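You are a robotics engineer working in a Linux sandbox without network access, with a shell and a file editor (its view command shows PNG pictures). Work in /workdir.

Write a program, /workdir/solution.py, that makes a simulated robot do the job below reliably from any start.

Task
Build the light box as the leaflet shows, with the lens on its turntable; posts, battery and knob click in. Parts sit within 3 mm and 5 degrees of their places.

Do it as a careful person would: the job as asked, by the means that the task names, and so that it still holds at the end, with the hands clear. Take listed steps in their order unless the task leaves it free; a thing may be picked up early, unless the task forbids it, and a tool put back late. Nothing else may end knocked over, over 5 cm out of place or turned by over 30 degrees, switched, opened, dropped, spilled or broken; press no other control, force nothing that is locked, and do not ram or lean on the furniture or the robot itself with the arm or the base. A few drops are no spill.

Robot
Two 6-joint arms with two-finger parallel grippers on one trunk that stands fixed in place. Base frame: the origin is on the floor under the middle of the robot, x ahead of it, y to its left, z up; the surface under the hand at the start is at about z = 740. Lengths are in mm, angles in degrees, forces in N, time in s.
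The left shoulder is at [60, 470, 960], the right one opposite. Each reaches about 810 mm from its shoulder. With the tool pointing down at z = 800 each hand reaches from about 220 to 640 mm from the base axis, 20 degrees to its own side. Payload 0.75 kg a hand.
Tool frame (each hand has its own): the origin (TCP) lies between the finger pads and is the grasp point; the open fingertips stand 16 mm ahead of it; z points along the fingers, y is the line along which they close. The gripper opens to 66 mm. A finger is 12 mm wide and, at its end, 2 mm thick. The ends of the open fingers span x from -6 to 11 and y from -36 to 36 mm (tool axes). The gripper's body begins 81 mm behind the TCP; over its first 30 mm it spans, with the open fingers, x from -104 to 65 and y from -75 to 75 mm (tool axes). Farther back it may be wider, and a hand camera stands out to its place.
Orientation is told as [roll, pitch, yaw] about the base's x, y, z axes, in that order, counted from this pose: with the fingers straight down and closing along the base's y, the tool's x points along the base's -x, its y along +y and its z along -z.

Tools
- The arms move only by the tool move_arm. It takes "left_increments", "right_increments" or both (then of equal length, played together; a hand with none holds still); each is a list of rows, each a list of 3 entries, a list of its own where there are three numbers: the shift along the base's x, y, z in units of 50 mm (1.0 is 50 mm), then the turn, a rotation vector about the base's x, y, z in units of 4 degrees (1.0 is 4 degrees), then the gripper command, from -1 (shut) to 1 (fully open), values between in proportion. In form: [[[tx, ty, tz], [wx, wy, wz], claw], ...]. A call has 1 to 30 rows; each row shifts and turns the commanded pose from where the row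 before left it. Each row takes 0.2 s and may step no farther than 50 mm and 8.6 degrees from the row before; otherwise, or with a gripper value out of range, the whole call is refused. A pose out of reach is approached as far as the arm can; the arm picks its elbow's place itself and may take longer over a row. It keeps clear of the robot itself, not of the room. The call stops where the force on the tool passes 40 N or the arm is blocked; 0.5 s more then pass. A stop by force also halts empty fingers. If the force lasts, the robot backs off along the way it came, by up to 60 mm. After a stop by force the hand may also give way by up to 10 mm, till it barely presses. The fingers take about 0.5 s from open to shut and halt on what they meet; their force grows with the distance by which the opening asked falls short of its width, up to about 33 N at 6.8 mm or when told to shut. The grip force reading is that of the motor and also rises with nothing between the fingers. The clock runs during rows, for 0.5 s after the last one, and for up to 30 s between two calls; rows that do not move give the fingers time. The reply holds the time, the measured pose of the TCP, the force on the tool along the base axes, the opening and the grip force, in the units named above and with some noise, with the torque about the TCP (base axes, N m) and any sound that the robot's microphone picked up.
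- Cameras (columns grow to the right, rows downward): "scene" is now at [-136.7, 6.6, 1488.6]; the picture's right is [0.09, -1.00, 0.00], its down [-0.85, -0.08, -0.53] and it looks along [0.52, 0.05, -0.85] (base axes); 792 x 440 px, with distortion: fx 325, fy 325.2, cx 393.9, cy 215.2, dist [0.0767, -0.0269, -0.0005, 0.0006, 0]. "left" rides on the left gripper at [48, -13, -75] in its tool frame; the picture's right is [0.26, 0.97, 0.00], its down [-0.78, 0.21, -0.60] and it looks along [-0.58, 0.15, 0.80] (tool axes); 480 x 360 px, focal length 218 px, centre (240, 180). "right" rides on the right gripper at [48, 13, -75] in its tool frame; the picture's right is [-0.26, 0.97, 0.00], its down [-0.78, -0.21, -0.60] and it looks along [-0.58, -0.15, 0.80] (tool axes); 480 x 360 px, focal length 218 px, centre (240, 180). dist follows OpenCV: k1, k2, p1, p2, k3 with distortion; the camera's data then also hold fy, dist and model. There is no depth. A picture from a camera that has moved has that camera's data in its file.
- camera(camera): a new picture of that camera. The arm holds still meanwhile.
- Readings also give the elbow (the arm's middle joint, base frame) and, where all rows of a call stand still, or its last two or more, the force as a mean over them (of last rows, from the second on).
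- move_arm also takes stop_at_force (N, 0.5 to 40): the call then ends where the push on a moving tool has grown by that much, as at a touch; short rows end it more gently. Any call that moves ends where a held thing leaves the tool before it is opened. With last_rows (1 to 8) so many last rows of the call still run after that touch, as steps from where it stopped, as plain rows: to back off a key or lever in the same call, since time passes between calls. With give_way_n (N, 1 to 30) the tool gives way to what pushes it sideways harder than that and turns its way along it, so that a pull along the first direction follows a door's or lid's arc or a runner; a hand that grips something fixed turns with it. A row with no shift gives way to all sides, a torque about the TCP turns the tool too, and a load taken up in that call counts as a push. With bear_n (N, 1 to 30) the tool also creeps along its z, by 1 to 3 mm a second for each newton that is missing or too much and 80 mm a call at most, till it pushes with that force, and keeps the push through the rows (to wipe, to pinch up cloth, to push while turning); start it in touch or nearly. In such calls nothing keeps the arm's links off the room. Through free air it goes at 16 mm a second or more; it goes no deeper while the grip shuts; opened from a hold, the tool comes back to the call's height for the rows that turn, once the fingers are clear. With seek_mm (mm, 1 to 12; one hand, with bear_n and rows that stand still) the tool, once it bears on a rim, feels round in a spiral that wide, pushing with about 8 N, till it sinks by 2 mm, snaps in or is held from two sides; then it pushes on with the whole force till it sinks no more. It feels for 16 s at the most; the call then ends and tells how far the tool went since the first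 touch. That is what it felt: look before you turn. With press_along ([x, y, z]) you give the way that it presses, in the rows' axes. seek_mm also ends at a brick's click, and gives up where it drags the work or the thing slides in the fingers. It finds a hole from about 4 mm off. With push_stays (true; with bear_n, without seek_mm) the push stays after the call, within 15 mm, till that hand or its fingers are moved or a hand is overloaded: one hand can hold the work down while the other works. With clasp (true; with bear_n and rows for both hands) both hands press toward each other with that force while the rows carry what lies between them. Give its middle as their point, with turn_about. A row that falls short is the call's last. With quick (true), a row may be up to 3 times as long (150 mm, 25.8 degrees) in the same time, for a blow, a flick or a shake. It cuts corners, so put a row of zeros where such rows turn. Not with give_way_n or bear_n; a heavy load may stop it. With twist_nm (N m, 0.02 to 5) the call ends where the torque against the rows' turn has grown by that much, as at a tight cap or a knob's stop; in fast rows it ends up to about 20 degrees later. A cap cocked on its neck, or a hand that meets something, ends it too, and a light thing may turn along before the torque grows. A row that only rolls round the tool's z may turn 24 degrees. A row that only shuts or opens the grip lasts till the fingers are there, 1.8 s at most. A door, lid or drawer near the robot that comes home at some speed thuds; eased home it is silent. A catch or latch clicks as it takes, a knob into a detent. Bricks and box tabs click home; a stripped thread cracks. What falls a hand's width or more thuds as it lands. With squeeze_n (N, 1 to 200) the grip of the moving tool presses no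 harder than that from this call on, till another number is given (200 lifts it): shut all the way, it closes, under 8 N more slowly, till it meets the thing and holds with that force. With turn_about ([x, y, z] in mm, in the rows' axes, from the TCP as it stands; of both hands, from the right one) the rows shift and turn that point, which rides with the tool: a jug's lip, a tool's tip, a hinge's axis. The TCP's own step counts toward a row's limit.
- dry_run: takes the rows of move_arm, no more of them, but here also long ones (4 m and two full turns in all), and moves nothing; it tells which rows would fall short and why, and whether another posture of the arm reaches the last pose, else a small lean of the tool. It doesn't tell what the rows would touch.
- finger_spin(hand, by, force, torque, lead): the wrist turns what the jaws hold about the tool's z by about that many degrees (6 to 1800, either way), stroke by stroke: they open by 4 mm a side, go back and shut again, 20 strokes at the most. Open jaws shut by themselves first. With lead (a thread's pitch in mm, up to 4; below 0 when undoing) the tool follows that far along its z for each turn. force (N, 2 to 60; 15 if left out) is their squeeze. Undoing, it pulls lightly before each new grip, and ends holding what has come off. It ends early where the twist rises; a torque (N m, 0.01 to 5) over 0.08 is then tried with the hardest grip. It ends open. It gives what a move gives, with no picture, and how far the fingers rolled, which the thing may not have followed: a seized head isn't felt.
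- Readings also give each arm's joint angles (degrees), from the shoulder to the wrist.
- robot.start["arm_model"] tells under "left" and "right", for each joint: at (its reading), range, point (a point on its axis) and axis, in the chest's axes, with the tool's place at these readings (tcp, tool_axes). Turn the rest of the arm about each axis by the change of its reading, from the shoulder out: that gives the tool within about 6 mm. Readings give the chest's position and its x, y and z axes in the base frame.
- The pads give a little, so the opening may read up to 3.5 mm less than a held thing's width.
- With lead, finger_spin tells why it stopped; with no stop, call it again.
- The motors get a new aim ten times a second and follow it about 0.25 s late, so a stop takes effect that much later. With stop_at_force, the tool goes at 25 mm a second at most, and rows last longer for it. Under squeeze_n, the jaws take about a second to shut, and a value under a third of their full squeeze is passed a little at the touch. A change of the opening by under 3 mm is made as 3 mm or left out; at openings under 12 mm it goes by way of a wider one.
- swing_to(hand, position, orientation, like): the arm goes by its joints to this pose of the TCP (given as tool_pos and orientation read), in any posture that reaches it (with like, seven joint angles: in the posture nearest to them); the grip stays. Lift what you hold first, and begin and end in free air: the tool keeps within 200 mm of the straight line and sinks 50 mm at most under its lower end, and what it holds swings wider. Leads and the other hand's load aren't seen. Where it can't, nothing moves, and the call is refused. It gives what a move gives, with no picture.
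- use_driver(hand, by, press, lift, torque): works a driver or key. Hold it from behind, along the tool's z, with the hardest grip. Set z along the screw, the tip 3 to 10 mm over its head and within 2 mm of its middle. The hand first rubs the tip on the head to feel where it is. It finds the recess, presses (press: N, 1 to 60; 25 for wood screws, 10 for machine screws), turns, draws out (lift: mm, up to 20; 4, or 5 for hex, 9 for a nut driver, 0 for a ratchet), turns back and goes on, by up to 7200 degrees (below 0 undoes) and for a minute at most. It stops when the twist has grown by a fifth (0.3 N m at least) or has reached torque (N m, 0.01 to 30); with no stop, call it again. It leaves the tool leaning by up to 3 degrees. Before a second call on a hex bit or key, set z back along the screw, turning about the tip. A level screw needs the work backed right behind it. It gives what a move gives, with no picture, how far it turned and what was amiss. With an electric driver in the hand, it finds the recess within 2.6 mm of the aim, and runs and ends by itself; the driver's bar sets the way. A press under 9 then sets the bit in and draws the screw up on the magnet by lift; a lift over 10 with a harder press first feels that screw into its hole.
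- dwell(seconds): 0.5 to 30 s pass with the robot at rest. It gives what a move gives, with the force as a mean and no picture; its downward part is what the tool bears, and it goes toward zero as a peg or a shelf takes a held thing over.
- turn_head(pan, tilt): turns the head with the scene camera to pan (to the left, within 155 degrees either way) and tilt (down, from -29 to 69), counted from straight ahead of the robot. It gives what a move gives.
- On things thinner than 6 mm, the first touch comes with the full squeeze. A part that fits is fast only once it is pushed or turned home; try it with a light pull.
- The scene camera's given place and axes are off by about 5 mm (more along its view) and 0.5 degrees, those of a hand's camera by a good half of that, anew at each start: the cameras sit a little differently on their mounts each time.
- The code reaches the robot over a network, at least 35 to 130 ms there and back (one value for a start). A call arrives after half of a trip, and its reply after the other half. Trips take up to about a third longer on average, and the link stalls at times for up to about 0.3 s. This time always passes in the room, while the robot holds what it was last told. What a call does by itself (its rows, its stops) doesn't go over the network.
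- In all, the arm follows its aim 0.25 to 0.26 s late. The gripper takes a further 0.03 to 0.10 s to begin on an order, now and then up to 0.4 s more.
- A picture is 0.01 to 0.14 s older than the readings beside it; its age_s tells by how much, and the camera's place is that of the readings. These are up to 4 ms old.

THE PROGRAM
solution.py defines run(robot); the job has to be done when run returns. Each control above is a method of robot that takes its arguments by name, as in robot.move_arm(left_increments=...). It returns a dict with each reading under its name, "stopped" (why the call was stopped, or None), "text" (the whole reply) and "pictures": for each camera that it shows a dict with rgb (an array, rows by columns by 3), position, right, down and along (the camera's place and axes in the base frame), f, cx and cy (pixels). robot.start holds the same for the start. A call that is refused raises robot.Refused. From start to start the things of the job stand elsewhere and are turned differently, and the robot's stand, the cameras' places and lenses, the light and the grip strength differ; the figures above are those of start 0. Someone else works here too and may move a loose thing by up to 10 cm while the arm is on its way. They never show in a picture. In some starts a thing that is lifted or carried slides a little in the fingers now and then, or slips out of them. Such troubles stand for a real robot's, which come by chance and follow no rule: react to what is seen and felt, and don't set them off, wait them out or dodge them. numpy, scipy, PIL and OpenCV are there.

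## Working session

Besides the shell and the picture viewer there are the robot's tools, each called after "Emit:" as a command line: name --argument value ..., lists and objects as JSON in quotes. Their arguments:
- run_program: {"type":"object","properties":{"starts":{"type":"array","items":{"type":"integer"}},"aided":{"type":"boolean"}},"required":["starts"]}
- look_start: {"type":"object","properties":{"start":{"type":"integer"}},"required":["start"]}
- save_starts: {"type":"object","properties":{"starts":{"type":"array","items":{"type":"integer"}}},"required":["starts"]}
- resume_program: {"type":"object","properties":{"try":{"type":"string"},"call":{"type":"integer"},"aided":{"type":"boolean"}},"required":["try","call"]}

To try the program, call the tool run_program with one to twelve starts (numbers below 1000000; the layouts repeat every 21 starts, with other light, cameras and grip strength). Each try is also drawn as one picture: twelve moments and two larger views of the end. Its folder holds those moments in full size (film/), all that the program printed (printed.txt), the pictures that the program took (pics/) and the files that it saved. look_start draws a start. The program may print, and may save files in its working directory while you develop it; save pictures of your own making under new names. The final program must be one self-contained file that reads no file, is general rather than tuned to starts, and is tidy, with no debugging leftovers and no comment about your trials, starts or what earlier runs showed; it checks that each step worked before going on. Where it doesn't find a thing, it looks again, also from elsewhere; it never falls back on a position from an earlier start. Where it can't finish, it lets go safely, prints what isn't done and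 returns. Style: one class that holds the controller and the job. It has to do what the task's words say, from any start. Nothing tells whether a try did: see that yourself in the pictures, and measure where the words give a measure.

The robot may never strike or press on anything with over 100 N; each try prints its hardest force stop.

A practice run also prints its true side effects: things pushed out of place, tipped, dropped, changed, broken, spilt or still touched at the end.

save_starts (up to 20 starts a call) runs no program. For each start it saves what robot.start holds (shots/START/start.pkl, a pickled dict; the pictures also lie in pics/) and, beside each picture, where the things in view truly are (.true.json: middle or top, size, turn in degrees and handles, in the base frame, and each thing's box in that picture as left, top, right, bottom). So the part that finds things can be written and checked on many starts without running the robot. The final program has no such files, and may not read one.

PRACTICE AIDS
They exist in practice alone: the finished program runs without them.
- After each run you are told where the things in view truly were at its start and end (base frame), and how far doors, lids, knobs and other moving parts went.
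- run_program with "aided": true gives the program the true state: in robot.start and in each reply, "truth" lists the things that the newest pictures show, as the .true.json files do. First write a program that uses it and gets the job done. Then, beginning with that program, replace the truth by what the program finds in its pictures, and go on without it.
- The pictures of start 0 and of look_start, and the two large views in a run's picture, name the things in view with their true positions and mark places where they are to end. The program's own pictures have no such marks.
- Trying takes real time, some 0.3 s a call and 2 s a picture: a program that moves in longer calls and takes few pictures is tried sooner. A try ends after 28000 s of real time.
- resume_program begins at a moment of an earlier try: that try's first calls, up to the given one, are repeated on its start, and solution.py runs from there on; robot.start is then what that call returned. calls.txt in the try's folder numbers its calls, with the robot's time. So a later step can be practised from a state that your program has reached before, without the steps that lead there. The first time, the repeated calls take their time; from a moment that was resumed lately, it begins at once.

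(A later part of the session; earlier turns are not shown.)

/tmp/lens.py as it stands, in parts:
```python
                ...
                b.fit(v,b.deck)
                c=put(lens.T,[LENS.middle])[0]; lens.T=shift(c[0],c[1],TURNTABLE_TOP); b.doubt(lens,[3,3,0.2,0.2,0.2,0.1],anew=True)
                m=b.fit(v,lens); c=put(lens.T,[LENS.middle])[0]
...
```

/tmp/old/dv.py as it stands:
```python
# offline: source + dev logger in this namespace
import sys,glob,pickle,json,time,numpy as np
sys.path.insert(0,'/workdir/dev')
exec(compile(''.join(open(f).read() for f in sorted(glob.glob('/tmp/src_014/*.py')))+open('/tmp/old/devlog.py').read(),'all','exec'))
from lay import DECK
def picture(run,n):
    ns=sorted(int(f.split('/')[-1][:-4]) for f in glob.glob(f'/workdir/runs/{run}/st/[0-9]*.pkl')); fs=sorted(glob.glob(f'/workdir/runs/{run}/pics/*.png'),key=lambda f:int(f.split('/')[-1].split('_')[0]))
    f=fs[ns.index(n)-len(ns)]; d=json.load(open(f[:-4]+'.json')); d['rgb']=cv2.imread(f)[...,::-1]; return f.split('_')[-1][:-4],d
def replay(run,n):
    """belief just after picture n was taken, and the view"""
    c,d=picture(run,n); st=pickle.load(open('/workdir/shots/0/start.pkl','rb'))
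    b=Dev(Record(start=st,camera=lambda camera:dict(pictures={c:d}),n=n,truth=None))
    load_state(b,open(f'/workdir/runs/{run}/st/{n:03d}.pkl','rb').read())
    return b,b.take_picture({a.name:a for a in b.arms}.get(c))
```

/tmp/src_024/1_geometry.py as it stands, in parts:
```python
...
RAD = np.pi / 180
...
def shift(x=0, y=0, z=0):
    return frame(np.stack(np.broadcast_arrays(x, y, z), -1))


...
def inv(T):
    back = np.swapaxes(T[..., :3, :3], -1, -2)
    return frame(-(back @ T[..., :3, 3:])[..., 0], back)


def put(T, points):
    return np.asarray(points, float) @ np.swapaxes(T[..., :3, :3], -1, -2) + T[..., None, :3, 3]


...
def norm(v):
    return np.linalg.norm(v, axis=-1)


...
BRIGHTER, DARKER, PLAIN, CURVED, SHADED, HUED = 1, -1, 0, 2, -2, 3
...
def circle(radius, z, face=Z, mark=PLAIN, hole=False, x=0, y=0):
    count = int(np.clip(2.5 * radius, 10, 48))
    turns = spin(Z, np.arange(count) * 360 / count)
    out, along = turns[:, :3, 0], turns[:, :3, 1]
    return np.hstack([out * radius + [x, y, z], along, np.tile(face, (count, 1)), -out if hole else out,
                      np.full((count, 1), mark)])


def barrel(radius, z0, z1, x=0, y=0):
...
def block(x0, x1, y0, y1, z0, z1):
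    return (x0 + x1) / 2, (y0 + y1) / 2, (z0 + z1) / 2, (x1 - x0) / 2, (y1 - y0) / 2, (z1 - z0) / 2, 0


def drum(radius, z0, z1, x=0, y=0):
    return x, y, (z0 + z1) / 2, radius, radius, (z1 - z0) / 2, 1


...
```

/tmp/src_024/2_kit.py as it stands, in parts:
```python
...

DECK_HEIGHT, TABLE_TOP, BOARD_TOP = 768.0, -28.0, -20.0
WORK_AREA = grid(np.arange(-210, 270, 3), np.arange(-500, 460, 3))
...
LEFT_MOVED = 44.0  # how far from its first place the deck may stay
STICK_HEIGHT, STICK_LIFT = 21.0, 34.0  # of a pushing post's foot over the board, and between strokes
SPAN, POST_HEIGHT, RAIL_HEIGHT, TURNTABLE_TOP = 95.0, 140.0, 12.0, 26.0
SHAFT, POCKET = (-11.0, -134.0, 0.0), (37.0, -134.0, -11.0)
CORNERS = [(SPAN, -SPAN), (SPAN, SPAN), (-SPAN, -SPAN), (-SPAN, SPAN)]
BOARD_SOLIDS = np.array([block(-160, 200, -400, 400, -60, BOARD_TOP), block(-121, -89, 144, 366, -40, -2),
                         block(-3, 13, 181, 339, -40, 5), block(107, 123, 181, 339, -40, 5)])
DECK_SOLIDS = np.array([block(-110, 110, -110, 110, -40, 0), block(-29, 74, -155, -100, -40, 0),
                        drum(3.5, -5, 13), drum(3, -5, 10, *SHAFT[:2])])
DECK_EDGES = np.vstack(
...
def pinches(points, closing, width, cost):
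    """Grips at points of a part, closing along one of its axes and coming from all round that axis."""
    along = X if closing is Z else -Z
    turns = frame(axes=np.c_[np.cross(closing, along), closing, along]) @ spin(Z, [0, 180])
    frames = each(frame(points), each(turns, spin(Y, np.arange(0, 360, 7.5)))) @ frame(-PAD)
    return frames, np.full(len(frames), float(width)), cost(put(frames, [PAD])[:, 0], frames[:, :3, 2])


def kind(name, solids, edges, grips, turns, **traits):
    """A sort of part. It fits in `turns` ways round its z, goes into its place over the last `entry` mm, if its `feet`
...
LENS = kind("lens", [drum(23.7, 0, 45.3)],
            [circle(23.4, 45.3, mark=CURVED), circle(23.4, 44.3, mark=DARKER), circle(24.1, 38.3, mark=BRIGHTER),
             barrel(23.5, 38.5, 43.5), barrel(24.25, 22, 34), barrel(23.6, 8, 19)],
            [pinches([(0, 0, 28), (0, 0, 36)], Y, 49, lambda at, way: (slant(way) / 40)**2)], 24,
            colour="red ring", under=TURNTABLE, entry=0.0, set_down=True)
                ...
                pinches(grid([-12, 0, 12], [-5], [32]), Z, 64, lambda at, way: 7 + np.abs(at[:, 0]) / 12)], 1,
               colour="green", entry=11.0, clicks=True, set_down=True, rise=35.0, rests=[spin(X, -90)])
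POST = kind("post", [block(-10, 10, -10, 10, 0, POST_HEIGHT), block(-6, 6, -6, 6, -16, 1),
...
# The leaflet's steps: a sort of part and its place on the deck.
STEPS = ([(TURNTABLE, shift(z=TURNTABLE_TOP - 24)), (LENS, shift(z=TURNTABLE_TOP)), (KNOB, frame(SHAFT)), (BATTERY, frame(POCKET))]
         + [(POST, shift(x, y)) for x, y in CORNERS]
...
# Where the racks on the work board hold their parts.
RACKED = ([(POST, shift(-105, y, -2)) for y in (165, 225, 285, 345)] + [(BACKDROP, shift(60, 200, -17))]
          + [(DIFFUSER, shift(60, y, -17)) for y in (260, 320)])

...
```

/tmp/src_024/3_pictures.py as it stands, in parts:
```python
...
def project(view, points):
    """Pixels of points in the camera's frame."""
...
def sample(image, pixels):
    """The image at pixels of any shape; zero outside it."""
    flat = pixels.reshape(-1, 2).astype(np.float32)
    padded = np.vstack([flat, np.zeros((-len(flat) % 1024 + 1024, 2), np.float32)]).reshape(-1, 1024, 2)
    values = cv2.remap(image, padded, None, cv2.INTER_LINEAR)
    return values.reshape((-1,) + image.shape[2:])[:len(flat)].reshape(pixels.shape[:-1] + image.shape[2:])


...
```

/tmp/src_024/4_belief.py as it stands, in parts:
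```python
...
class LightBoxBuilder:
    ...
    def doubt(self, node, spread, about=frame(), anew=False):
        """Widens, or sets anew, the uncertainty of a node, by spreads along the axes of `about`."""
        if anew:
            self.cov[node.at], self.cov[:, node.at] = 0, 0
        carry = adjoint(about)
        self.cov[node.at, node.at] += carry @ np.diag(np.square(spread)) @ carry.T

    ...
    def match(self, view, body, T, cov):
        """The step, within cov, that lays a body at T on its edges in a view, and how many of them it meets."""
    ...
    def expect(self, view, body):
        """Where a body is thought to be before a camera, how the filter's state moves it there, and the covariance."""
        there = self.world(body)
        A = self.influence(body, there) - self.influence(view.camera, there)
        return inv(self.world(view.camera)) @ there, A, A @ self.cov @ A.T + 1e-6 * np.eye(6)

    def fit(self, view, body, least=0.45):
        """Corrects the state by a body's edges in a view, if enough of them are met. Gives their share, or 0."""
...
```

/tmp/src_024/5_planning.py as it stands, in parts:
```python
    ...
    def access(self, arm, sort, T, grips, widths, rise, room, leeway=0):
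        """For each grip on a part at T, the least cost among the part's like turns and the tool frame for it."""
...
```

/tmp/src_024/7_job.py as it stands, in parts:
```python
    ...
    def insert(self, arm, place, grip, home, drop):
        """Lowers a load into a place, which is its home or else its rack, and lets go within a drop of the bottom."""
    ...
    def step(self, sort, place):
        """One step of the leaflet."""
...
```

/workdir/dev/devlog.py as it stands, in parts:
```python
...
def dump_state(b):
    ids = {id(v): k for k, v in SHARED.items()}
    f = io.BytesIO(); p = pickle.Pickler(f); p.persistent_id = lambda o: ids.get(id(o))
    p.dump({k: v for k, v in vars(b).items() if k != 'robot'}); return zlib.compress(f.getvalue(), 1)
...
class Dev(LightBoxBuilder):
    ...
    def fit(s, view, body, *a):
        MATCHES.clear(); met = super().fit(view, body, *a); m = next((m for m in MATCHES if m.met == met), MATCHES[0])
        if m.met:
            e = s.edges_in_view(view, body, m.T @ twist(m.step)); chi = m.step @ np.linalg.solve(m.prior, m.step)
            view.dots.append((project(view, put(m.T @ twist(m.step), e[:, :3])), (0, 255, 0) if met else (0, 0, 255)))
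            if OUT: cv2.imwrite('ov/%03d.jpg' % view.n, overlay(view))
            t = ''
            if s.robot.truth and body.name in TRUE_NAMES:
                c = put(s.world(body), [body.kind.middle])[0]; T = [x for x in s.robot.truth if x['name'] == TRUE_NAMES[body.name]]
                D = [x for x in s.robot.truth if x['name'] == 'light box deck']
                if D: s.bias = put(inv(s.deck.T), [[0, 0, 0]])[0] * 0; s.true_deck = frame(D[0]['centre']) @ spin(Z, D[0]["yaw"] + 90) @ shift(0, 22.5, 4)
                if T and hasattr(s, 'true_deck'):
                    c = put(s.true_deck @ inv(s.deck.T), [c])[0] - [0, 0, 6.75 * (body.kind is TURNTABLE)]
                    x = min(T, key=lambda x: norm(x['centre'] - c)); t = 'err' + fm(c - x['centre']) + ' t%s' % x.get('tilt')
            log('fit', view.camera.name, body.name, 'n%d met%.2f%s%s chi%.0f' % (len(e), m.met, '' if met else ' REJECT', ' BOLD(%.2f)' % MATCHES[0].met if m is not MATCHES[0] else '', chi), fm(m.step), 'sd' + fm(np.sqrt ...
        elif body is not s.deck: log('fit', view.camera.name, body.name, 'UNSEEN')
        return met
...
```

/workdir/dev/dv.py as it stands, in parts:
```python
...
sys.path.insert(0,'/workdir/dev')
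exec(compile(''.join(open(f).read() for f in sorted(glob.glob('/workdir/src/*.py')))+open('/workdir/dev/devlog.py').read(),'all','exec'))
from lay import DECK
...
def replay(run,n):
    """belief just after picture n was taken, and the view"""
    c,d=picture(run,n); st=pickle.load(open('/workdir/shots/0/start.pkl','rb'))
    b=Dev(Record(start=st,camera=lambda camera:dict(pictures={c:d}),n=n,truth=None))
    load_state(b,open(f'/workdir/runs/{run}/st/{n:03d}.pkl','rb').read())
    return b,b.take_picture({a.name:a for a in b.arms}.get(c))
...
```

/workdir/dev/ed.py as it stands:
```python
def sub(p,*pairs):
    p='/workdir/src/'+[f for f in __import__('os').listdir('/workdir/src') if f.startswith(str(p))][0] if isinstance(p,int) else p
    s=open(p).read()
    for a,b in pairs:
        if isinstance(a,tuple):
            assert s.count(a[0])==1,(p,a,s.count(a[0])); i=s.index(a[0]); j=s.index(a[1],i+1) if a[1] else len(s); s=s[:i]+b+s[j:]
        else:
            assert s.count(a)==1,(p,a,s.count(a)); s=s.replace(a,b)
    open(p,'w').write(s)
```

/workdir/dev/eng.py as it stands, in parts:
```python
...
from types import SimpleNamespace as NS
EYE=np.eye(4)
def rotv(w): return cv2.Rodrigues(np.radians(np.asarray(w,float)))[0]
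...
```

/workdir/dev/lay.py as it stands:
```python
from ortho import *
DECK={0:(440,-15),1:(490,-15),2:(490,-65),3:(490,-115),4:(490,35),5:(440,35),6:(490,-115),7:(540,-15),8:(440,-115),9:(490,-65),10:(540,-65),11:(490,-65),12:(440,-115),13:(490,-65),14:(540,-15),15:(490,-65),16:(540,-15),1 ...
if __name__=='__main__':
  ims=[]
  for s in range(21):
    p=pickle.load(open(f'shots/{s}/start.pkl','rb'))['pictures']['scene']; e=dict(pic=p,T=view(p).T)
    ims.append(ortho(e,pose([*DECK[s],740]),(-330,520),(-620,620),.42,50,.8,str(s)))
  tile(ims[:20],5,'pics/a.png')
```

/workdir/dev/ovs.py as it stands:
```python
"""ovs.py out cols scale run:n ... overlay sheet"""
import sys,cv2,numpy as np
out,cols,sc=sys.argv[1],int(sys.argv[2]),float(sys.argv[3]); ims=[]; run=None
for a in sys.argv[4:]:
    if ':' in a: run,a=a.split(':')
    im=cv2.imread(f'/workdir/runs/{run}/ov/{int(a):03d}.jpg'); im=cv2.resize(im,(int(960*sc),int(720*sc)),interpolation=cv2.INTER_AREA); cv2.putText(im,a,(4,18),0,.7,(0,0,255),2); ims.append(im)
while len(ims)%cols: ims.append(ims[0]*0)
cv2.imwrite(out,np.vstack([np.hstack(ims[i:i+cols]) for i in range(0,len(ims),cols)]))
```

```bash
cd /workdir/dev; sed -n 5p ../src/2_kit.py; python3 - <<'E'
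from ed import sub
sub(2,("768.0, -28.0, -20.0","770.0, -30.0, -22.0"),("95.0, 140.0, 12.0, 26.0","95.0, 140.0, 12.0, 24.0"),("(37.0, -134.0, -11.0)","(37.0, -134.0, -14.0)"),
("366, -40, -2)","366, -40, -4)"),("block(-3, 13, 181, 339, -40, 5), block(107, 123, 181, 339, -40, 5)","block(-3, 13, 181, 339, -40, 7), block(107, 123, 181, 339, -40, 7)"),
("drum(3.5, -5, 13)","drum(3.5, -5, 11)"),("shift(z=TURNTABLE_TOP - 24)","np.eye(4)"),("shift(-105, y, -2)","shift(-105, y, -5)"),("shift(60, 200, -17)","shift(60, 200, -19)"),("shift(60, y, -17)","shift(60, y, -19)"),
('colour="green", entry=11.0','colour="green", entry=14.0'),("= 21.0, 34.0","= 22.5, 34.0"))
sub('/workdir/dev/devlog.py',("shift(0, 22.5, 4)","shift(0, 22.5, 6)"))
E
grep -n "768\|748\|-20\b\|-28\b" sim.py lay.py ../src/*.py | cut -c1-170; sed -i 's/\[3,3,0.2,0.2,0.2,0.1\]/[3,3,0.4,0.2,0.2,0.1]/' /tmp/lens.py; OMP_NUM_THREADS=1 python3 /tmp/lens.py
```

```text
DECK_HEIGHT, TABLE_TOP, BOARD_TOP = 768.0, -28.0, -20.0
sim.py:22:    def find_deck(s): s.board.T=s.deck.T=shift(*DECK[s.n%21],768)
sim.py:47:    if not any(p.kind is KNOB for p in b.hid): b.hid.append(Record(kind=KNOB,T=shift(*{4:(77,350),10:(175,272),19:(177,286)}[n%21],-20)))
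../src/1_geometry.py:202:    balls += [(x, y, -94, 16, 0) for x in (-20, 7) for y in range(-63, 64, 21)]
../src/1_geometry.py:210:FINGER_ROOT = np.array([(33, 8, -54), (33, 40, -54), (-35, 9, -78), (-20, 50, -78), (20, 5, -66)])
../src/2_kit.py:7:SEARCH_PLACES = [(160, 220), (160, 80), (160, -120), (20, 150), (120, 360), (-20, 300), (60, -300), (-150, 80),
../src/2_kit.py:116:BATTERY = kind("battery", [block(-28, 28, -13, 13, 0, 64)], battery_edges(),
../src/2_kit.py:125:            entry=16.0, clicks=True, rise=40.0, feet=grid([0], [0], [-16]), sights=grid([-11, 11], [-11, 11], [-20, 0, 30]))
../src/4_belief.py:261:            points = grid(np.arange(4, 60, 0.5), [13 * way], np.arange(-20, 21, 2))[:, ::-1]
../src/5_planning.py:85:        raised = between + 1.3 * scale * (self.random.normal(size=(count, 6)) * [12, 14, 14, 16, 16, 12] + [0, -20, 0, 0, 0, 0])
../src/5_planning.py:176:            giving, taking = self.solve(arm, poses[k // len(grips)] @ grip), self.solve(taker, tools[k] @ shift(z=-20))
../src/7_job.py:24:            self.deck.T = poses[(np.clip(inside - outside, -20, 14) + inside / 25).mean(1).argmax()]
../src/7_job.py:333:        if way()[0] > -20:
../src/7_job.py:369:            self.slide(plan.arm, shift(-20, 0, 25) @ self.aimed(plan.arm), leeway=15)
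107 97 truth [-0.6 4.6] old e [-0.3 -4.1] l met0.68 e[-0.0 -0.7] r met0.00 e[-0.3 -4.1]
108 115 truth [-1.3 0.6] old e [-0.3 -1.7] l met0.81 e[0.7 -0.9] r met0.60 e[0.0 -1.2]
108 151 truth [-1.3 0.6] old e [-0.3 -1.3] l met0.63 e[-1.4 -1.3] r met0.52 e[-0.6 -1.2]
111 97 truth [-0.6 0.5] old e [1.3 -0.0] l met0.75 e[0.6 0.6] r met0.60 e[0.9 -0.1]
112 138 truth [0.4 -0.5] old e [-0.4 -0.5] l met0.73 e[-0.2 0.0] r met0.51 e[-0.5 -0.4]
114 97 truth [-0.2 0.5] old e [0.3 -0.8] l met0.72 e[0.8 -0.0] r met0.59 e[0.4 -0.6]
115 100 truth [-1.2 -0.4] old e [0.0 0.0] l met0.60 e[-1.8 0.1] r met0.59 e[-0.5 -0.2]
118 95 truth [2.2 0.5] old e [-0.2 -0.1] l met0.62 e[-0.6 -0.1] r met0.52 e[-0.5 -0.1]
118 130 truth [2.2 0.4] old e [-0.1 0.2] l met0.65 e[-0.3 0.2] r met0.61 e[-0.4 0.3]
118 165 truth [0.1 -0.3] old e [-0.4 0.1] l met0.55 e[-0.5 0.4] r met0.62 e[-0.3 0.6]
119 106 truth [0.9 2.5] old e [0.4 0.4] l met0.76 e[0.5 0.9] r met0.56 e[-0.3 -0.2]
119 155 truth [-0.2 -0.5] old e [0.3 -0.0] l met0.78 e[0.5 0.6] r met0.54 e[-0.3 -0.3]
121 99 truth [3.6 1.3] old e [0.1 -0.9] l met0.74 e[0.7 0.3] r met0.55 e[0.6 -0.4]
121 128 truth [-0.4 1.5] old e [0.4 -0.8] l met0.53 e[-0.2 -0.2] r met0.65 e[-0.6 -2.3]
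122 80 truth [0.0 -0.5] old e [0.2 -0.1] l met0.58 e[0.1 -0.2] r met0.56 e[-0.4 0.1]
124 102 truth [-0.5 -0.4] old e [0.3 -0.2] l met0.78 e[0.6 1.0] r met0.52 e[0.0 -0.6]
125 93 truth [1.4 -0.5] old e [0.6 0.4] l met0.62 e[-0.4 1.3] r met0.56 e[0.2 0.1]
125 117 truth [1.4 0.5] old e [-0.9 0.3] l met0.58 e[-1.1 0.2] r met0.00 e[-0.9 0.3]
```

```bash
cd /workdir; sed -n '/^def contrast/,$p' src/3_pictures.py | cut -c1-170 | head -75; grep -n -A7 "^def circle\|^def barrel" src/1_geometry.py | sed -E 's/^[0-9]+.//' | cut -c1-170; grep -n "CURVED" src/1_geometry.py | head -3 | cut -c1-220
```

```text
def contrast(difference, hue, expected):
    """The size of steps in colour and in a body's hue; below zero where they go against what is expected."""
    size = norm(difference) / np.sqrt(3)
    return np.select([expected == PLAIN, expected == HUED], [size, size * np.clip(2 * hue, -1, 1)], expected * difference.mean(-1))


def pixel_steps(view, T, points, across):
    """How far each pixel goes across its edge for a step of the body."""
    pixels = project(view, put(T, points))
    slope = np.stack([dot(project(view, put(T, points + 0.1 * d)) - pixels, across) / 0.1 for d in (X, Y, Z)], 1)
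    return np.hstack([slope, np.cross(points, slope) * RAD])


def nearest_steps(view, pixels, across, expected, reach):
    """Offset and strength of the likeliest step in colour within reach of each pixel."""
    offsets = np.arange(-reach - 2.5, reach + 2.51, 0.5)
    along = across[:, ::-1] * [1, -1]
    where = pixels[:, None] + offsets[:, None] * across[:, None]
    profile = sum(sample(view.layers, where + k * along[:, None]) for k in (-1, 0, 1)) / 3
    strength = contrast(profile[:, 5:-3, :3] - profile[:, 3:-5, :3], profile[:, 8:, 3] - profile[:, :-8, 3], expected[:, None])
    before, here, after = strength[:, :-2], strength[:, 1:-1], strength[:, 2:]
    peaks = (here >= before) & (here > after) & (here > 2)
    merit = np.where(peaks, np.sqrt(np.abs(here)) * np.exp(-0.5 * (offsets[5:-5] / (0.8 * reach))**2), 0)
    best = np.arange(len(pixels)), merit.argmax(1)
    a, b, c = before[best], here[best], after[best]
    found = merit[best] > 0
    return np.where(found, offsets[best[1] + 5] + 0.25 * (a - c) / np.minimum(a - 2 * b + c, -1e-6), 0), b * found


def search_edges(view, T, edges, tint, cov, random):
    """The step of the body, among those that cov allows, that lays its edges best on the picture."""
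    edges = edges[::1 + len(edges) // 90]
    pixels, across, expected = marks(view, T, edges, tint)
    root = np.linalg.cholesky(cov)
    spread = np.sqrt(np.mean(norm(pixel_steps(view, T, edges[:, :3], across) @ root)**2))
    best, scale, axes = np.zeros((1, 6)), 1.3, unit(np.linalg.inv(root).T)
    while spread * scale > 1.2:
        blur = np.clip(spread * scale / 5, 1, 4)
        image = cv2.GaussianBlur(view.layers, (0, 0), blur)
        count = 2500 if spread * scale > 4 else 900
        moves = scale * random.normal(size=(count, 6))
        moves[:300] = axes[np.arange(300) % 6] * 1.5 * random.normal(size=(300, 1))
        tries = np.vstack([best, best[random.integers(len(best), size=count)] + moves])
        pixels = project(view, put(T @ twist(tries @ root.T), edges[:, :3]))
        step = sample(image, pixels + blur * across) - sample(image, pixels - blur * across)
        step = contrast(step[..., :3], step[..., 3], expected)
        merit = (step / (np.abs(step) + 15) * sample(view.free, pixels)).mean(1) - 0.003 * dot(tries, tries)
        best, scale = tries[np.argsort(-merit)[:12]], scale / 2.5
    return best[0] @ root.T


def fit_edges(view, T, edges, tint, cov, step):
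    """Refines a step of the body. Gives it with its covariance and the share of edge rows that were met."""
    prior = np.linalg.inv(cov)
    for reach in (4, 3, 2, 2):
        now = T @ twist(step)
        pixels, across, expected = marks(view, now, edges, tint)
        offset, strength = nearest_steps(view, pixels, across, expected, reach)
        strength *= sample(view.free, pixels) > 0.99
        J, change = pixel_steps(view, now, edges[:, :3], across), np.zeros(6)
        for width in np.array([0.6, 0.4, 0.25, 0.25]) * reach:
            weight = np.minimum(strength / 10, 1) / (1 + ((offset - J @ change) / width)**2)**2 / 0.7**2
            information = prior + J.T @ (J * weight[:, None])
            change = np.linalg.solve(information, J.T @ (weight * offset) - prior @ step)
        step = untwist(twist(step) @ twist(change))
    return step, np.linalg.inv(information), np.mean((strength > 3) & (np.abs(offset - J @ change) < 0.8))


def likeness(view, colour):
    """From 0 to 1, how much each pixel has the colour of a part."""
    brightness = view.image.mean(2)
    bright = view.image[(brightness > np.median(brightness)) & (view.image.max(2) < 250)]
    logs = np.log((view.image + 12) / (np.median(bright, 0) + 12))
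    chroma = logs[..., :2] - logs[..., 1:]

def circle(radius, z, face=Z, mark=PLAIN, hole=False, x=0, y=0):
    count = int(np.clip(2.5 * radius, 10, 48))
    turns = spin(Z, np.arange(count) * 360 / count)
    out, along = turns[:, :3, 0], turns[:, :3, 1]
    return np.hstack([out * radius + [x, y, z], along, np.tile(face, (count, 1)), -out if hole else out,
                      np.full((count, 1), mark)])


def barrel(radius, z0, z1, x=0, y=0):
    rows = []
    for turn in spin(Z, np.arange(0, 360, 15)):
        out, along = turn[:3, 0], turn[:3, 1] * np.tan(7.5 * RAD)
        foot = out * radius + [x, y, 0]
        rows.append(line(foot + z0 * Z, foot + z1 * Z, unit(out + along), unit(out - along), CURVED, 3))
    return np.vstack(rows)

230:BRIGHTER, DARKER, PLAIN, CURVED, SHADED, HUED = 1, -1, 0, 2, -2, 3
268:        rows.append(line(foot + z0 * Z, foot + z1 * Z, unit(out + along), unit(out - along), CURVED, 3))
```

```bash
cd /workdir; cat > /tmp/lens3.py <<'E'
import sys; sys.path.insert(0,'/workdir/dev')
from dv import *
import dv,re; dv.log=lambda *a:None
V=[]
for s,n,xy in [(107,97,(-.6,4.6)),(108,115,(-1.3,.6)),(108,151,(-1.3,.6)),(111,97,(-.6,.5)),(112,138,(.4,-.5)),(114,97,(-.2,.5)),(115,100,(-1.2,-.4)),(118,95,(2.2,.5)),(118,130,(2.2,.4)),(118,165,(.1,-.3)),(119,106,(.9,2.5)),(119,155,(-.2,-.5)),(121,99,(3.6,1.3)),(121,128,(-.4,1.5)),(122,80,(0,-.5)),(124,102,(-.5,-.4)),(125,93,(1.4,-.5)),(125,117,(1.4,.5))]:
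    for k in (n-1,n):
        b,v=replay(f'024_start{s}',k); lens=[p for p in b.parts if p.kind is LENS][0]
        b.fit(v,b.deck); lens.T=shift(*xy,TURNTABLE_TOP); b.doubt(lens,[1,1,.4,.2,.2,.1],anew=True); V.append((b,v,lens))
pickle.dump([(dump_state(b),v.image,v.free,v.focal,v.centre,v.arm.name) for b,v,l in V],open('/tmp/lensviews.pkl','wb'))
zs=np.arange(-2,48,.5); P={0:[],1:[]}
for b,v,lens in V:
    T,_,_=b.expect(v,lens); eye=inv(T)[:3,3]; el=np.arctan2(eye[2]-30,norm(eye[:2]))/RAD; a=np.arctan2(eye[1],eye[0])+np.linspace(-.7,.7,15)
    pts=np.stack([24*np.cos(a)[None]+0*zs[:,None],24*np.sin(a)[None]+0*zs[:,None],zs[:,None]+0*a],-1)
    P[int(el>45)].append(sample(v.image,project(v,put(T,pts.reshape(-1,3)))).reshape(len(zs),-1,3).mean(1))
for k in P:
    m=np.mean(P[k],0); print('steep' if k else 'low',len(P[k])); print(' '.join('%g:%d/%d'%(z,c[0],c[1]) for z,c in zip(zs[::2],m[::2])))
E
OMP_NUM_THREADS=1 python3 /tmp/lens3.py; sed -n '/^def marks/,/^def contrast/p' src/3_pictures.py | cut -c1-170
```

```text
low 19
-2:16/14 -1:14/12 0:14/12 1:16/15 2:20/18 3:22/20 4:22/20 5:23/21 6:28/26 7:38/36 8:61/58 9:93/89 10:92/88 11:60/57 12:38/36 13:30/28 14:27/25 15:27/25 16:26/24 17:26/24 18:26/24 19:25/23 20:23/21 21:19/18 22:18/16 23:17/15 24:17/15 25:17/15 26:18/16 27:19/17 28:18/17 29:16/15 30:16/14 31:16/14 32:16/14 33:17/15 34:19/16 35:23/17 36:29/17 37:42/17 38:65/23 39:93/30 40:107/31 41:111/30 42:111/31 43:107/32 44:93/31 45:67/25 46:51/29 47:58/47
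steep 17
-2:29/27 -1:30/29 0:32/30 1:35/33 2:37/35 3:40/38 4:42/40 5:44/42 6:46/44 7:48/46 8:51/49 9:55/52 10:56/53 11:55/52 12:54/51 13:54/51 14:54/52 15:55/52 16:55/52 17:54/51 18:53/50 19:52/49 20:50/47 21:49/46 22:47/44 23:46/42 24:45/41 25:44/40 26:44/40 27:45/41 28:47/42 29:48/43 30:49/43 31:50/43 32:51/44 33:53/45 34:57/47 35:64/51 36:73/57 37:83/61 38:94/65 39:105/68 40:111/69 41:113/69 42:113/68 43:109/67 44:101/64 45:88/59 46:73/52 47:61/46
def marks(view, T, edges, tint):
    """Pixels of edge rows, the direction across them, and the sort of step in colour expected that way."""
    outline = facing(inv(T)[:3, 3], edges)[1]
    signed = np.abs(edges[:, 12]) == 1
    inward = np.where(signed[:, None], -edges[:, 9:12], -edges[:, 6:9] - edges[:, 9:12])
    pixels, ahead, inner = (project(view, put(T, edges[:, :3] + 0.2 * d)) for d in (0, edges[:, 3:6], inward))
    across = unit(ahead - pixels)[:, ::-1] * [-1, 1]
    across *= np.where(dot(across, inner - pixels) < 0, -1, 1)[:, None]
    by_mark = signed | (edges[:, 12] == SHADED)
    by_tint = HUED if tint in HUES else DARKER if tint else PLAIN
    return pixels, across, np.where(by_mark, np.sign(edges[:, 12]), outline * by_tint)


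def contrast(difference, hue, expected):
```

```bash
cd /workdir; cat > /tmp/lens4.py <<'E'
import sys; sys.path.insert(0,'/workdir/dev')
from dv import *
import dv,re; dv.log=lambda *a:None
V=[]
for s,n,xy in [(107,97,(-.6,4.6)),(108,115,(-1.3,.6)),(108,151,(-1.3,.6)),(111,97,(-.6,.5)),(112,138,(.4,-.5)),(114,97,(-.2,.5)),(115,100,(-1.2,-.4)),(118,95,(2.2,.5)),(118,130,(2.2,.4)),(118,165,(.1,-.3)),(119,106,(.9,2.5)),(119,155,(-.2,-.5)),(121,99,(3.6,1.3)),(121,128,(-.4,1.5)),(122,80,(0,-.5)),(124,102,(-.5,-.4)),(125,93,(1.4,-.5)),(125,117,(1.4,.5))]:
    for k in (n-1,n):
        b,v=replay(f'024_start{s}',k); lens=[p for p in b.parts if p.kind is LENS][0]
        b.fit(v,b.deck); lens.T=shift(0,0,TURNTABLE_TOP); b.doubt(lens,[3,3,.4,.2,.2,.1],anew=True); V.append((b,v,lens,xy))
bar=[barrel(23.5, 38.5, 43.5), barrel(24.25, 22, 34), barrel(23.6, 8, 19)]
def test(name,edges,top=45.3,r=23.7):
    R={0:[],1:[]}
    for b,v,lens,xy in V:
        lens.edges=np.vstack(edges); lens.solids=np.array([drum(r,0,top)]); T,_,c=b.expect(v,lens); eye=inv(T)[:3,3]; m=b.match(v,lens,T,c)
        R[int(eye[2]-30>norm(eye[:2]))].append([m.met,*(m.step[:3]-[*xy,0])] if m.met else [0,9,9,9])
    print(name,*['| met %.2f min %.2f xy rms %.2f max %.2f z %.2f'%(a[:,0].mean(),a[:,0].min(),np.sqrt((a[:,1:3]**2).sum(1).mean()),norm(a[:,1:3]).max(),a[:,3].mean()) for a in map(np.array,R.values())])
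test('A',[circle(23.4, 45.3, mark=CURVED), circle(23.4, 44.3, mark=DARKER), circle(24.1, 38.3, mark=BRIGHTER)]+bar)
for rt in (23.2,23.7):
  for rr in (23.7,24.3):
    B=[circle(rt, 46, mark=CURVED), circle(rr, 44.8, mark=DARKER), circle(rr, 38.1, mark=BRIGHTER)]
    test('B%g,%g'%(rt,rr),B+bar,46,23.2)
B=[circle(23.5, 46, mark=CURVED), circle(24, 44.8, mark=DARKER), circle(24, 38.1, mark=BRIGHTER)]
test('C',B+bar+[circle(23.6,8,mark=BRIGHTER),circle(23.6,11,mark=DARKER)],46,23.3)
test('D',B[::2]+bar,46,23.3)
test('E',B+[barrel(24,38.5,44.5),barrel(24.25,22,34)],46,23.3)
E
OMP_NUM_THREADS=1 python3 /tmp/lens4.py
```

```text
A | met 0.67 min 0.53 xy rms 1.11 max 2.32 z 0.21 | met 0.54 min 0.40 xy rms 0.80 max 1.55 z 1.01
B23.2,23.7 | met 0.70 min 0.57 xy rms 0.95 max 1.92 z 0.01 | met 0.61 min 0.50 xy rms 0.75 max 1.33 z 0.72
B23.2,24.3 | met 0.71 min 0.55 xy rms 0.88 max 1.57 z -0.06 | met 0.54 min 0.31 xy rms 0.83 max 1.36 z 0.02
B23.7,23.7 | met 0.70 min 0.55 xy rms 0.97 max 1.90 z -0.07 | met 0.60 min 0.53 xy rms 0.75 max 1.44 z 0.18
B23.7,24.3 | met 0.70 min 0.56 xy rms 0.91 max 1.59 z -0.13 | met 0.62 min 0.50 xy rms 0.75 max 1.31 z -0.25
C | met 0.59 min 0.45 xy rms 1.00 max 1.81 z -0.06 | met 0.46 min 0.37 xy rms 0.71 max 1.23 z 0.28
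D | met 0.68 min 0.48 xy rms 0.89 max 1.70 z -0.06 | met 0.59 min 0.46 xy rms 0.81 max 1.54 z 0.40
E | met 0.69 min 0.56 xy rms 0.92 max 1.68 z -0.10 | met 0.67 min 0.57 xy rms 0.67 max 1.21 z 0.13
```

```bash
cd /workdir/dev; python3 - <<'E'
from ed import sub
sub(2,(("LENS = kind(","            [pinches([(0, 0, 28)"),"""LENS = kind("lens", [drum(23.5, 0, 46)],
            [circle(23.5, 46, mark=CURVED), circle(24, 44.8, mark=DARKER), circle(24, 38.1, mark=BRIGHTER),
             barrel(24, 38.5, 44.5), barrel(24.25, 22, 34)],
"""))
sub(7,("""        elif sort.entry:
            part.T = place @ turn
""","""        elif sort.entry:
            part.T = place @ turn
        else:
            part.T = shift(*(part.T - place)[:2, 3]) @ place
            self.doubt(part, [3, 3, 0.4, 0.2, 0.2, 0.1], anew=True)
"""),
("""                else:
                    break
        raise RuntimeError(f"the {sort.name} can't be brought""","""                else:
                    parts[0].sure = False
                    break
        raise RuntimeError(f"the {sort.name} can't be brought"""))
sub(5,("self.access(arm, sort, T, sort.grips, sort.widths, sort.rise, room) for arm in self.arms]))","self.access(arm, sort, T, sort.grips, sort.widths, sort.rise, room, min(self.setbacks / 2, 2)) for arm in self.arms]))"))
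E
sed -n '/^LENS/,/^KNOB/p' ../src/2_kit.py | cut -c1-120; cd ..; for s in 107 115 124; do echo == $s; grep -hE 'push |expected|knob|TROUBLE' runs/024_start$s/out.txt | sed -E 's/ +/ /g; s/sd\[[^]]*\]//; s/chi[0-9]+ \[[^]]*\]//' | cut -c1-110 | awk -v s=$s '$1>98 && $1<(s==107?175:(s==115?160:156))' | uniq -f2 | head -22; done
```

```text
LENS = kind("lens", [drum(23.5, 0, 46)],
            [circle(23.5, 46, mark=CURVED), circle(24, 44.8, mark=DARKER), circle(24, 38.1, mark=BRIGHTER),
             barrel(24, 38.5, 44.5), barrel(24.25, 22, 34)],
            [pinches([(0, 0, 28), (0, 0, 36)], Y, 49, lambda at, way: (slant(way) / 40)**2)], 24,
            colour="red ring", under=TURNTABLE, entry=0.0, set_down=True)
KNOB = kind("knob", [drum(11, 0, 18)], [circle(11, 18), circle(11, 0, -Z), barrel(11, 0, 18)],
== 107
 100 182 detect knob 0.98 [156.0 115.0 -11.0] yaw0
 100 182 fit right knob n52 met0.96   err[0.2 -2.2 -0.2] t0
 100 182 > rake knob
 109 199 > push left knob at [155 113 -90] stick [148 87] [174 182]
 115 218 fit right knob n52 met0.88   err[0.6 -2.2 -0.7] t0
 119 226 expected [178 199 -90]
 119 226 > examine knob
 121 230 detect knob 0.98 [180.0 198.7 -11.0] yaw0
 121 230 fit right knob n52 met0.98   err[0.5 -2.6 -0.3] t0
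 121 230 > push left knob at [180 198 90] stick [180 171] [180 270]
 125 236 fit right knob n52 met0.94   err[0.6 -2.6 -0.4] t0
 129 244 expected [180 287 -90]
 129 244 > examine knob
 131 248 detect knob 0.97 [183.2 293.0 -11.0] yaw0
 131 248 fit right knob n52 met0.96   err[2.4 -2.5 -0.4] t0
 131 248 > push left knob at [183 287 -90] stick [190 261] [173 328]
 135 254 fit right knob n52 met0.96   err[2.6 -2.4 -0.5] t0
 139 261 expected [169 344 -90]
 139 261 > examine knob
== 115
 100 189 ===== 2 knob deck [475.4 -72.3 767.9 0.0 -0.0 1.2]
 100 189 > search knob
 103 199 detect knob 0.00 
 105 205 detect knob 0.91 [174.0 274.0 -11.0] yaw0
 105 205 > examine knob
 108 215 detect knob 1.00 [174.0 277.0 -11.0] yaw0
 108 215 fit left knob n52 met0.81   err[-2.8 4.7 -0.1] t0
 108 215 > rake knob
 117 230 > push left knob at [174 276 90] stick [174 249] [174 342]
 123 246 fit right knob n31 met0.83   err[-2.2 2.2 -0.4] t0
 127 254 expected [175 357 -90]
 127 254 > examine knob
== 124
 102 217 ===== 2 knob deck [476.2 -72.0 767.1 0.0 0.0 3.7]
 102 217 > search knob
 105 227 detect knob 0.03 [267.0 -95.0 -19.0] yaw0
 107 233 detect knob 0.45 [180.0 277.0 -11.0] yaw0
 107 233 > examine knob
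 109 239 detect knob 0.98 [177.0 286.0 -11.0] yaw0
 109 239 fit left knob n51 met0.73   err[2.7 0.6 -0.0] t0
 109 239 > rake knob
 119 262 > push left knob at [177 287 -90] stick [177 260] [177 344]
 125 279 fit right knob n24 met0.75   err[2.4 -0.5 -0.2] t0
 129 287 expected [177 359 -90]
 129 287 > examine knob
 155 339 detect knob 0.38 [201.0 337.1 -19.0] yaw0
 155 339 detect knob 0.48 [201.0 335.6 -19.0] yaw0
 155 339 fit left knob n51 met0.78 BOLD(0.02)   err[6.1 -4.2 -4.4] t0
 155 339 > rake knob
 155 339 ## TROUBLE the knob is out of reach
 155 339 ===== 2 knob deck [476.3 -72.2 766.9 0.0 0.0 3.7]
 155 339 > rake knob
 155 339 ## TROUBLE the knob is out of reach
 155 339 ===== 2 knob deck [476.3 -72.2 766.9 0.0 0.0 3.7]
 155 339 > rake knob
```

```bash
cd /workdir; grep -hE '> |knob|TROUBLE|way' runs/024_start124/out.txt | sed -E 's/ +/ /g; s/sd\[[^]]*\]//; s/chi[0-9]+ \[[^]]*\]//' | cut -c1-90 | awk '$1>=129 && $1<=155' | head -32; echo; grep -hE '> |knob|TROUBLE' runs/024_start115/out.txt | sed -E 's/ +/ /g; s/sd\[[^]]*\]//; s/chi[0-9]+ \[[^]]*\]//' | cut -c1-70 | awk '$1>=127 && $1<=215' | cut -d' ' -f2,4- | tr '\n' ';'; sed -n 6,8p src/2_kit.py; python3 dev/ovs.py /tmp/o.png 2 0.7 024_start124:155 109
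```

```text
 129 287 > examine knob
 129 287 > put_back
 129 287 > insert left
 129 287 way left [4 16 110 60 68 -118] 4
 131 294 way right [74 67 37 -75 34 -98] 4
 135 310 way right [74 65 46 -81 38 -3] 3
 137 315 way right [80 59 42 -50 39 140] 2
 151 332 gap left 36.0 -> 36.2
 152 334 > examine knob
 152 334 way left [5 58 53 36 50 -62] 2
 154 339 gap left 66.0 -> 65.9
 155 339 detect knob 0.38 [201.0 337.1 -19.0] yaw0
 155 339 detect knob 0.48 [201.0 335.6 -19.0] yaw0
 155 339 fit left knob n51 met0.78 BOLD(0.02)   err[6.1 -4.2 -4.4] t0
 155 339 > rake knob
 155 339 > draw_deck
 155 339 ## TROUBLE the knob is out of reach
 155 339 > recover
 155 339 ===== 2 knob deck [476.3 -72.2 766.9 0.0 0.0 3.7]
 155 339 > rake knob
 155 339 > draw_deck
 155 339 ## TROUBLE the knob is out of reach
 155 339 > recover
 155 339 ===== 2 knob deck [476.3 -72.2 766.9 0.0 0.0 3.7]
 155 339 > rake knob
 155 339 > draw_deck
 155 339 ## TROUBLE the knob is out of reach
 155 339 > recover
 155 339 ===== 2 knob deck [476.3 -72.2 766.9 0.0 0.0 3.7]
 155 339 > rake knob
 155 339 > draw_deck
 155 339 ## TROUBLE the knob is out of reach

127 > examine knob;127 > put_back;127 > insert left;165 gap left 36.0 -> 36.1;166 > examine knob;168 gap left 66.0 -> 66.1;169 detect knob 0.00 ;169 detect knob 0.34 [201.6 333.6 -19.0] yaw0;171 detect knob 0.00 ;171 detect knob 0.00 ;174 detect knob 0.00 ;174 detect knob 0.00 ;174 > search knob;174 > take_stock;177 detect knob 0.04 [264.0 -20.0 -19.0] yaw0;179 detect knob 0.00 ;181 detect knob 0.08 [267.0 79.0 -19.0] yaw0;183 detect knob 0.16 [267.0 -68.0 -19.0] yaw0;185 detect knob 0.00 ;188 detect knob 0.00 ;191 detect knob 0.00 ;193 detect knob 0.00 ;195 detect knob 0.00 ;197 detect knob 0.07 [-54.0 -359.0 -11.0] yaw0;199 detect knob 0.00 ;201 detect knob 0.00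 ;201 ## TROUBLE the knob is not to be found;201 > recover;201 ===== 2 knob deck [475.8 -72.0 768.7 -0.0 -0.0 1.1];201 > search knob;201 > take_stock;204 detect knob 0.00 ;206 detect knob 0.83 [177.0 358.0 -11.0] yaw0;206 > examine knob;208 detect knob 0.98 [175.5 359.5 -11.0] yaw0;208 fit left knob n51 met0.76   err[-3.0 2.9 -0.1] t0;208 > pick cost9.0 pad[0 -0 12] way[0.50 -0.50 -0.71];209 gap left 38.0 -> 38.1;211 fit left knob n51 met0.75   err[-2.9 2.7 -0.4] t0;215 gap left 0 -> 20.7;WORK_AREA = grid(np.arange(-210, 270, 3), np.arange(-500, 460, 3))
SEARCH_PLACES = [(160, 220), (160, 80), (160, -120), (20, 150), (120, 360), (-20, 300), (60, -300), (-150, 80),
                 (-120, -320), (-165, -180), (-165, -40)]
```

```bash
cd /workdir; sed -n '/    def detect/,$p' src/4_belief.py | cut -c1-170; sed -n '/^def top_of/,$p' src/2_kit.py | cut -c1-170 | head -40; grep -n -A3 "def ground" src/*.py | cut -c1-170
```

```text
    def detect(self, view, sort, spots):
        """The resting pose, at one of some spots of the board's frame, that best covers a patch of a part's colour."""
        to_camera = inv(self.world(view.camera)) @ self.board.T
        spots = np.c_[spots, self.ground(spots)]
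        view.span = int(np.clip(90 * view.focal[0] / np.median(norm(put(to_camera, spots))), 5, 200))
        mask = self.unexplained(view)
        layers = np.dstack([likeness(view, sort.colour) * mask, mask])
        best, most = None, 0.0
        for rest in sort.rests:
            solid = sort.solids[0]
            middle, floor = put(rest, [sort.middle])[0], put(rest, skin(sort.solids))[:, 2].min()
            rest = shift(-middle[0], -middle[1], -floor) @ rest
            body = put(rest, skin([solid - [0, 0, 0, 1.5, 1.5, 1.5, 0]], 5))
            inside, size = body[self.random.permutation(len(body))[:48]], np.abs(body[:, :2]).max()
            hull = circle(solid[3], 0)[::3, :3] if solid[6] else grid([-1, 1], [-1, 1], [0]) * solid[3:6]
            hull = put(rest, np.vstack([hull + solid[:3] + way * solid[5] * Z for way in (-1, 1)]))
            lit = sample(layers, project(view, put(to_camera, spots + body.mean(0))))[:, 0]
            near = spots[np.argsort(-lit)[:min(2500, (lit > 0.15).sum())]]
            for yaw in [0] if solid[6] and abs(rest[2, 2]) > 0.9 else np.arange(0, 180, 300 / (size + 10)):
                poses = to_camera @ frame(near) @ spin(Z, yaw)
                within = sample(layers, project(view, put(poses, inside))).mean(1)
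                around, shares = borders(project(view, put(poses, hull)), 1 + 4 * view.focal[0] / norm(poses[:, :3, 3]))
                without = (sample(layers, around) * shares[..., None]).sum((0, 2))
                merit = within[:, 0] / np.maximum(within[:, 1], 0.7) - without[:, 0] / np.maximum(without[:, 1], 0.3)
                if len(near) and merit.max() > most:
                    best, most = frame(near[merit.argmax()]) @ spin(Z, yaw) @ rest, merit.max()
        return best, most

def top_of(solids, points):
    """Height of some blocks, or else of the table, under points."""
    over = (np.abs(points[..., None, :2] - solids[:, :2]) <= solids[:, 3:5]).all(-1)
    return np.where(over, solids[:, 2] + solids[:, 5], TABLE_TOP).max(-1)


def skin(solids, step=3.0):
    """Points spread through solids, out to their surfaces."""
    points = []
    for solid in solids:
        inner = grid(*[np.linspace(-h, h, 2 + int(2 * h / step)) for h in solid[3:6]])
        if solid[6]:
            inner[:, :2] *= np.minimum(1, solid[3] / np.maximum(norm(inner[:, :2]), 1e-6))[:, None]
        points.append(inner + solid[:3])
    return np.vstack(points)


def contour(size, is_round, height):
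    """Points round a block or a drum of some half sizes."""
    if is_round:
        return circle(size[0], height)[::2, :3]
    square = grid(*[np.linspace(-1, 1, 7)] * 2, [1])
    return square[np.abs(square[:, :2]).max(1) == 1] * [size[0], size[1], height]


def pushed(half, rounding, rods, friction=0.5, gyration=32.0):
    """The poses that a block with rounded corners goes through as upright rods push it, each along its own
    row of points. Points are complex numbers in the block's first frame."""
    place, turn, poses = np.zeros(len(rods), complex), np.zeros(len(rods)), []
    for rod, way in zip(rods.T[1:], np.diff(rods).T):
        rod, way = np.exp(-1j * turn) * [rod - place, way]
        touch = np.clip(rod.real, -half[0], half[0]) + 1j * np.clip(rod.imag, -half[1], half[1])
        inward = np.exp(1j * np.angle(touch - rod))
        way, lever = way / inward, 1j * touch / inward
        force = way - lever * (lever.conj() * way).real / (gyration**2 + np.abs(lever)**2)
        force = 1 + 1j * np.clip(force.imag / np.maximum(force.real, 1e-3), -friction, friction)
        turning = (lever.conj() * force).real / gyration**2
        amount = np.maximum(rounding - np.abs(touch - rod), 0) / (1 + turning * lever.real)
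        place, turn = place + amount * force * inward * np.exp(1j * turn), turn + amount * turning
        poses.append(shift(place.real, place.imag) @ spin(Z, turn / RAD))
src/4_belief.py:101:    def ground(self, points):
src/4_belief.py-102-        """Height of table, board, rack or deck under points in the board's frame."""
src/4_belief.py-103-        T = inv(self.deck.T) @ self.board.T
src/4_belief.py-104-        return np.maximum(top_of(BOARD_SOLIDS, points), top_of(DECK_SOLIDS[:2], points[..., :2] @ T[:2, :2].T + T[:2, 3]))
```

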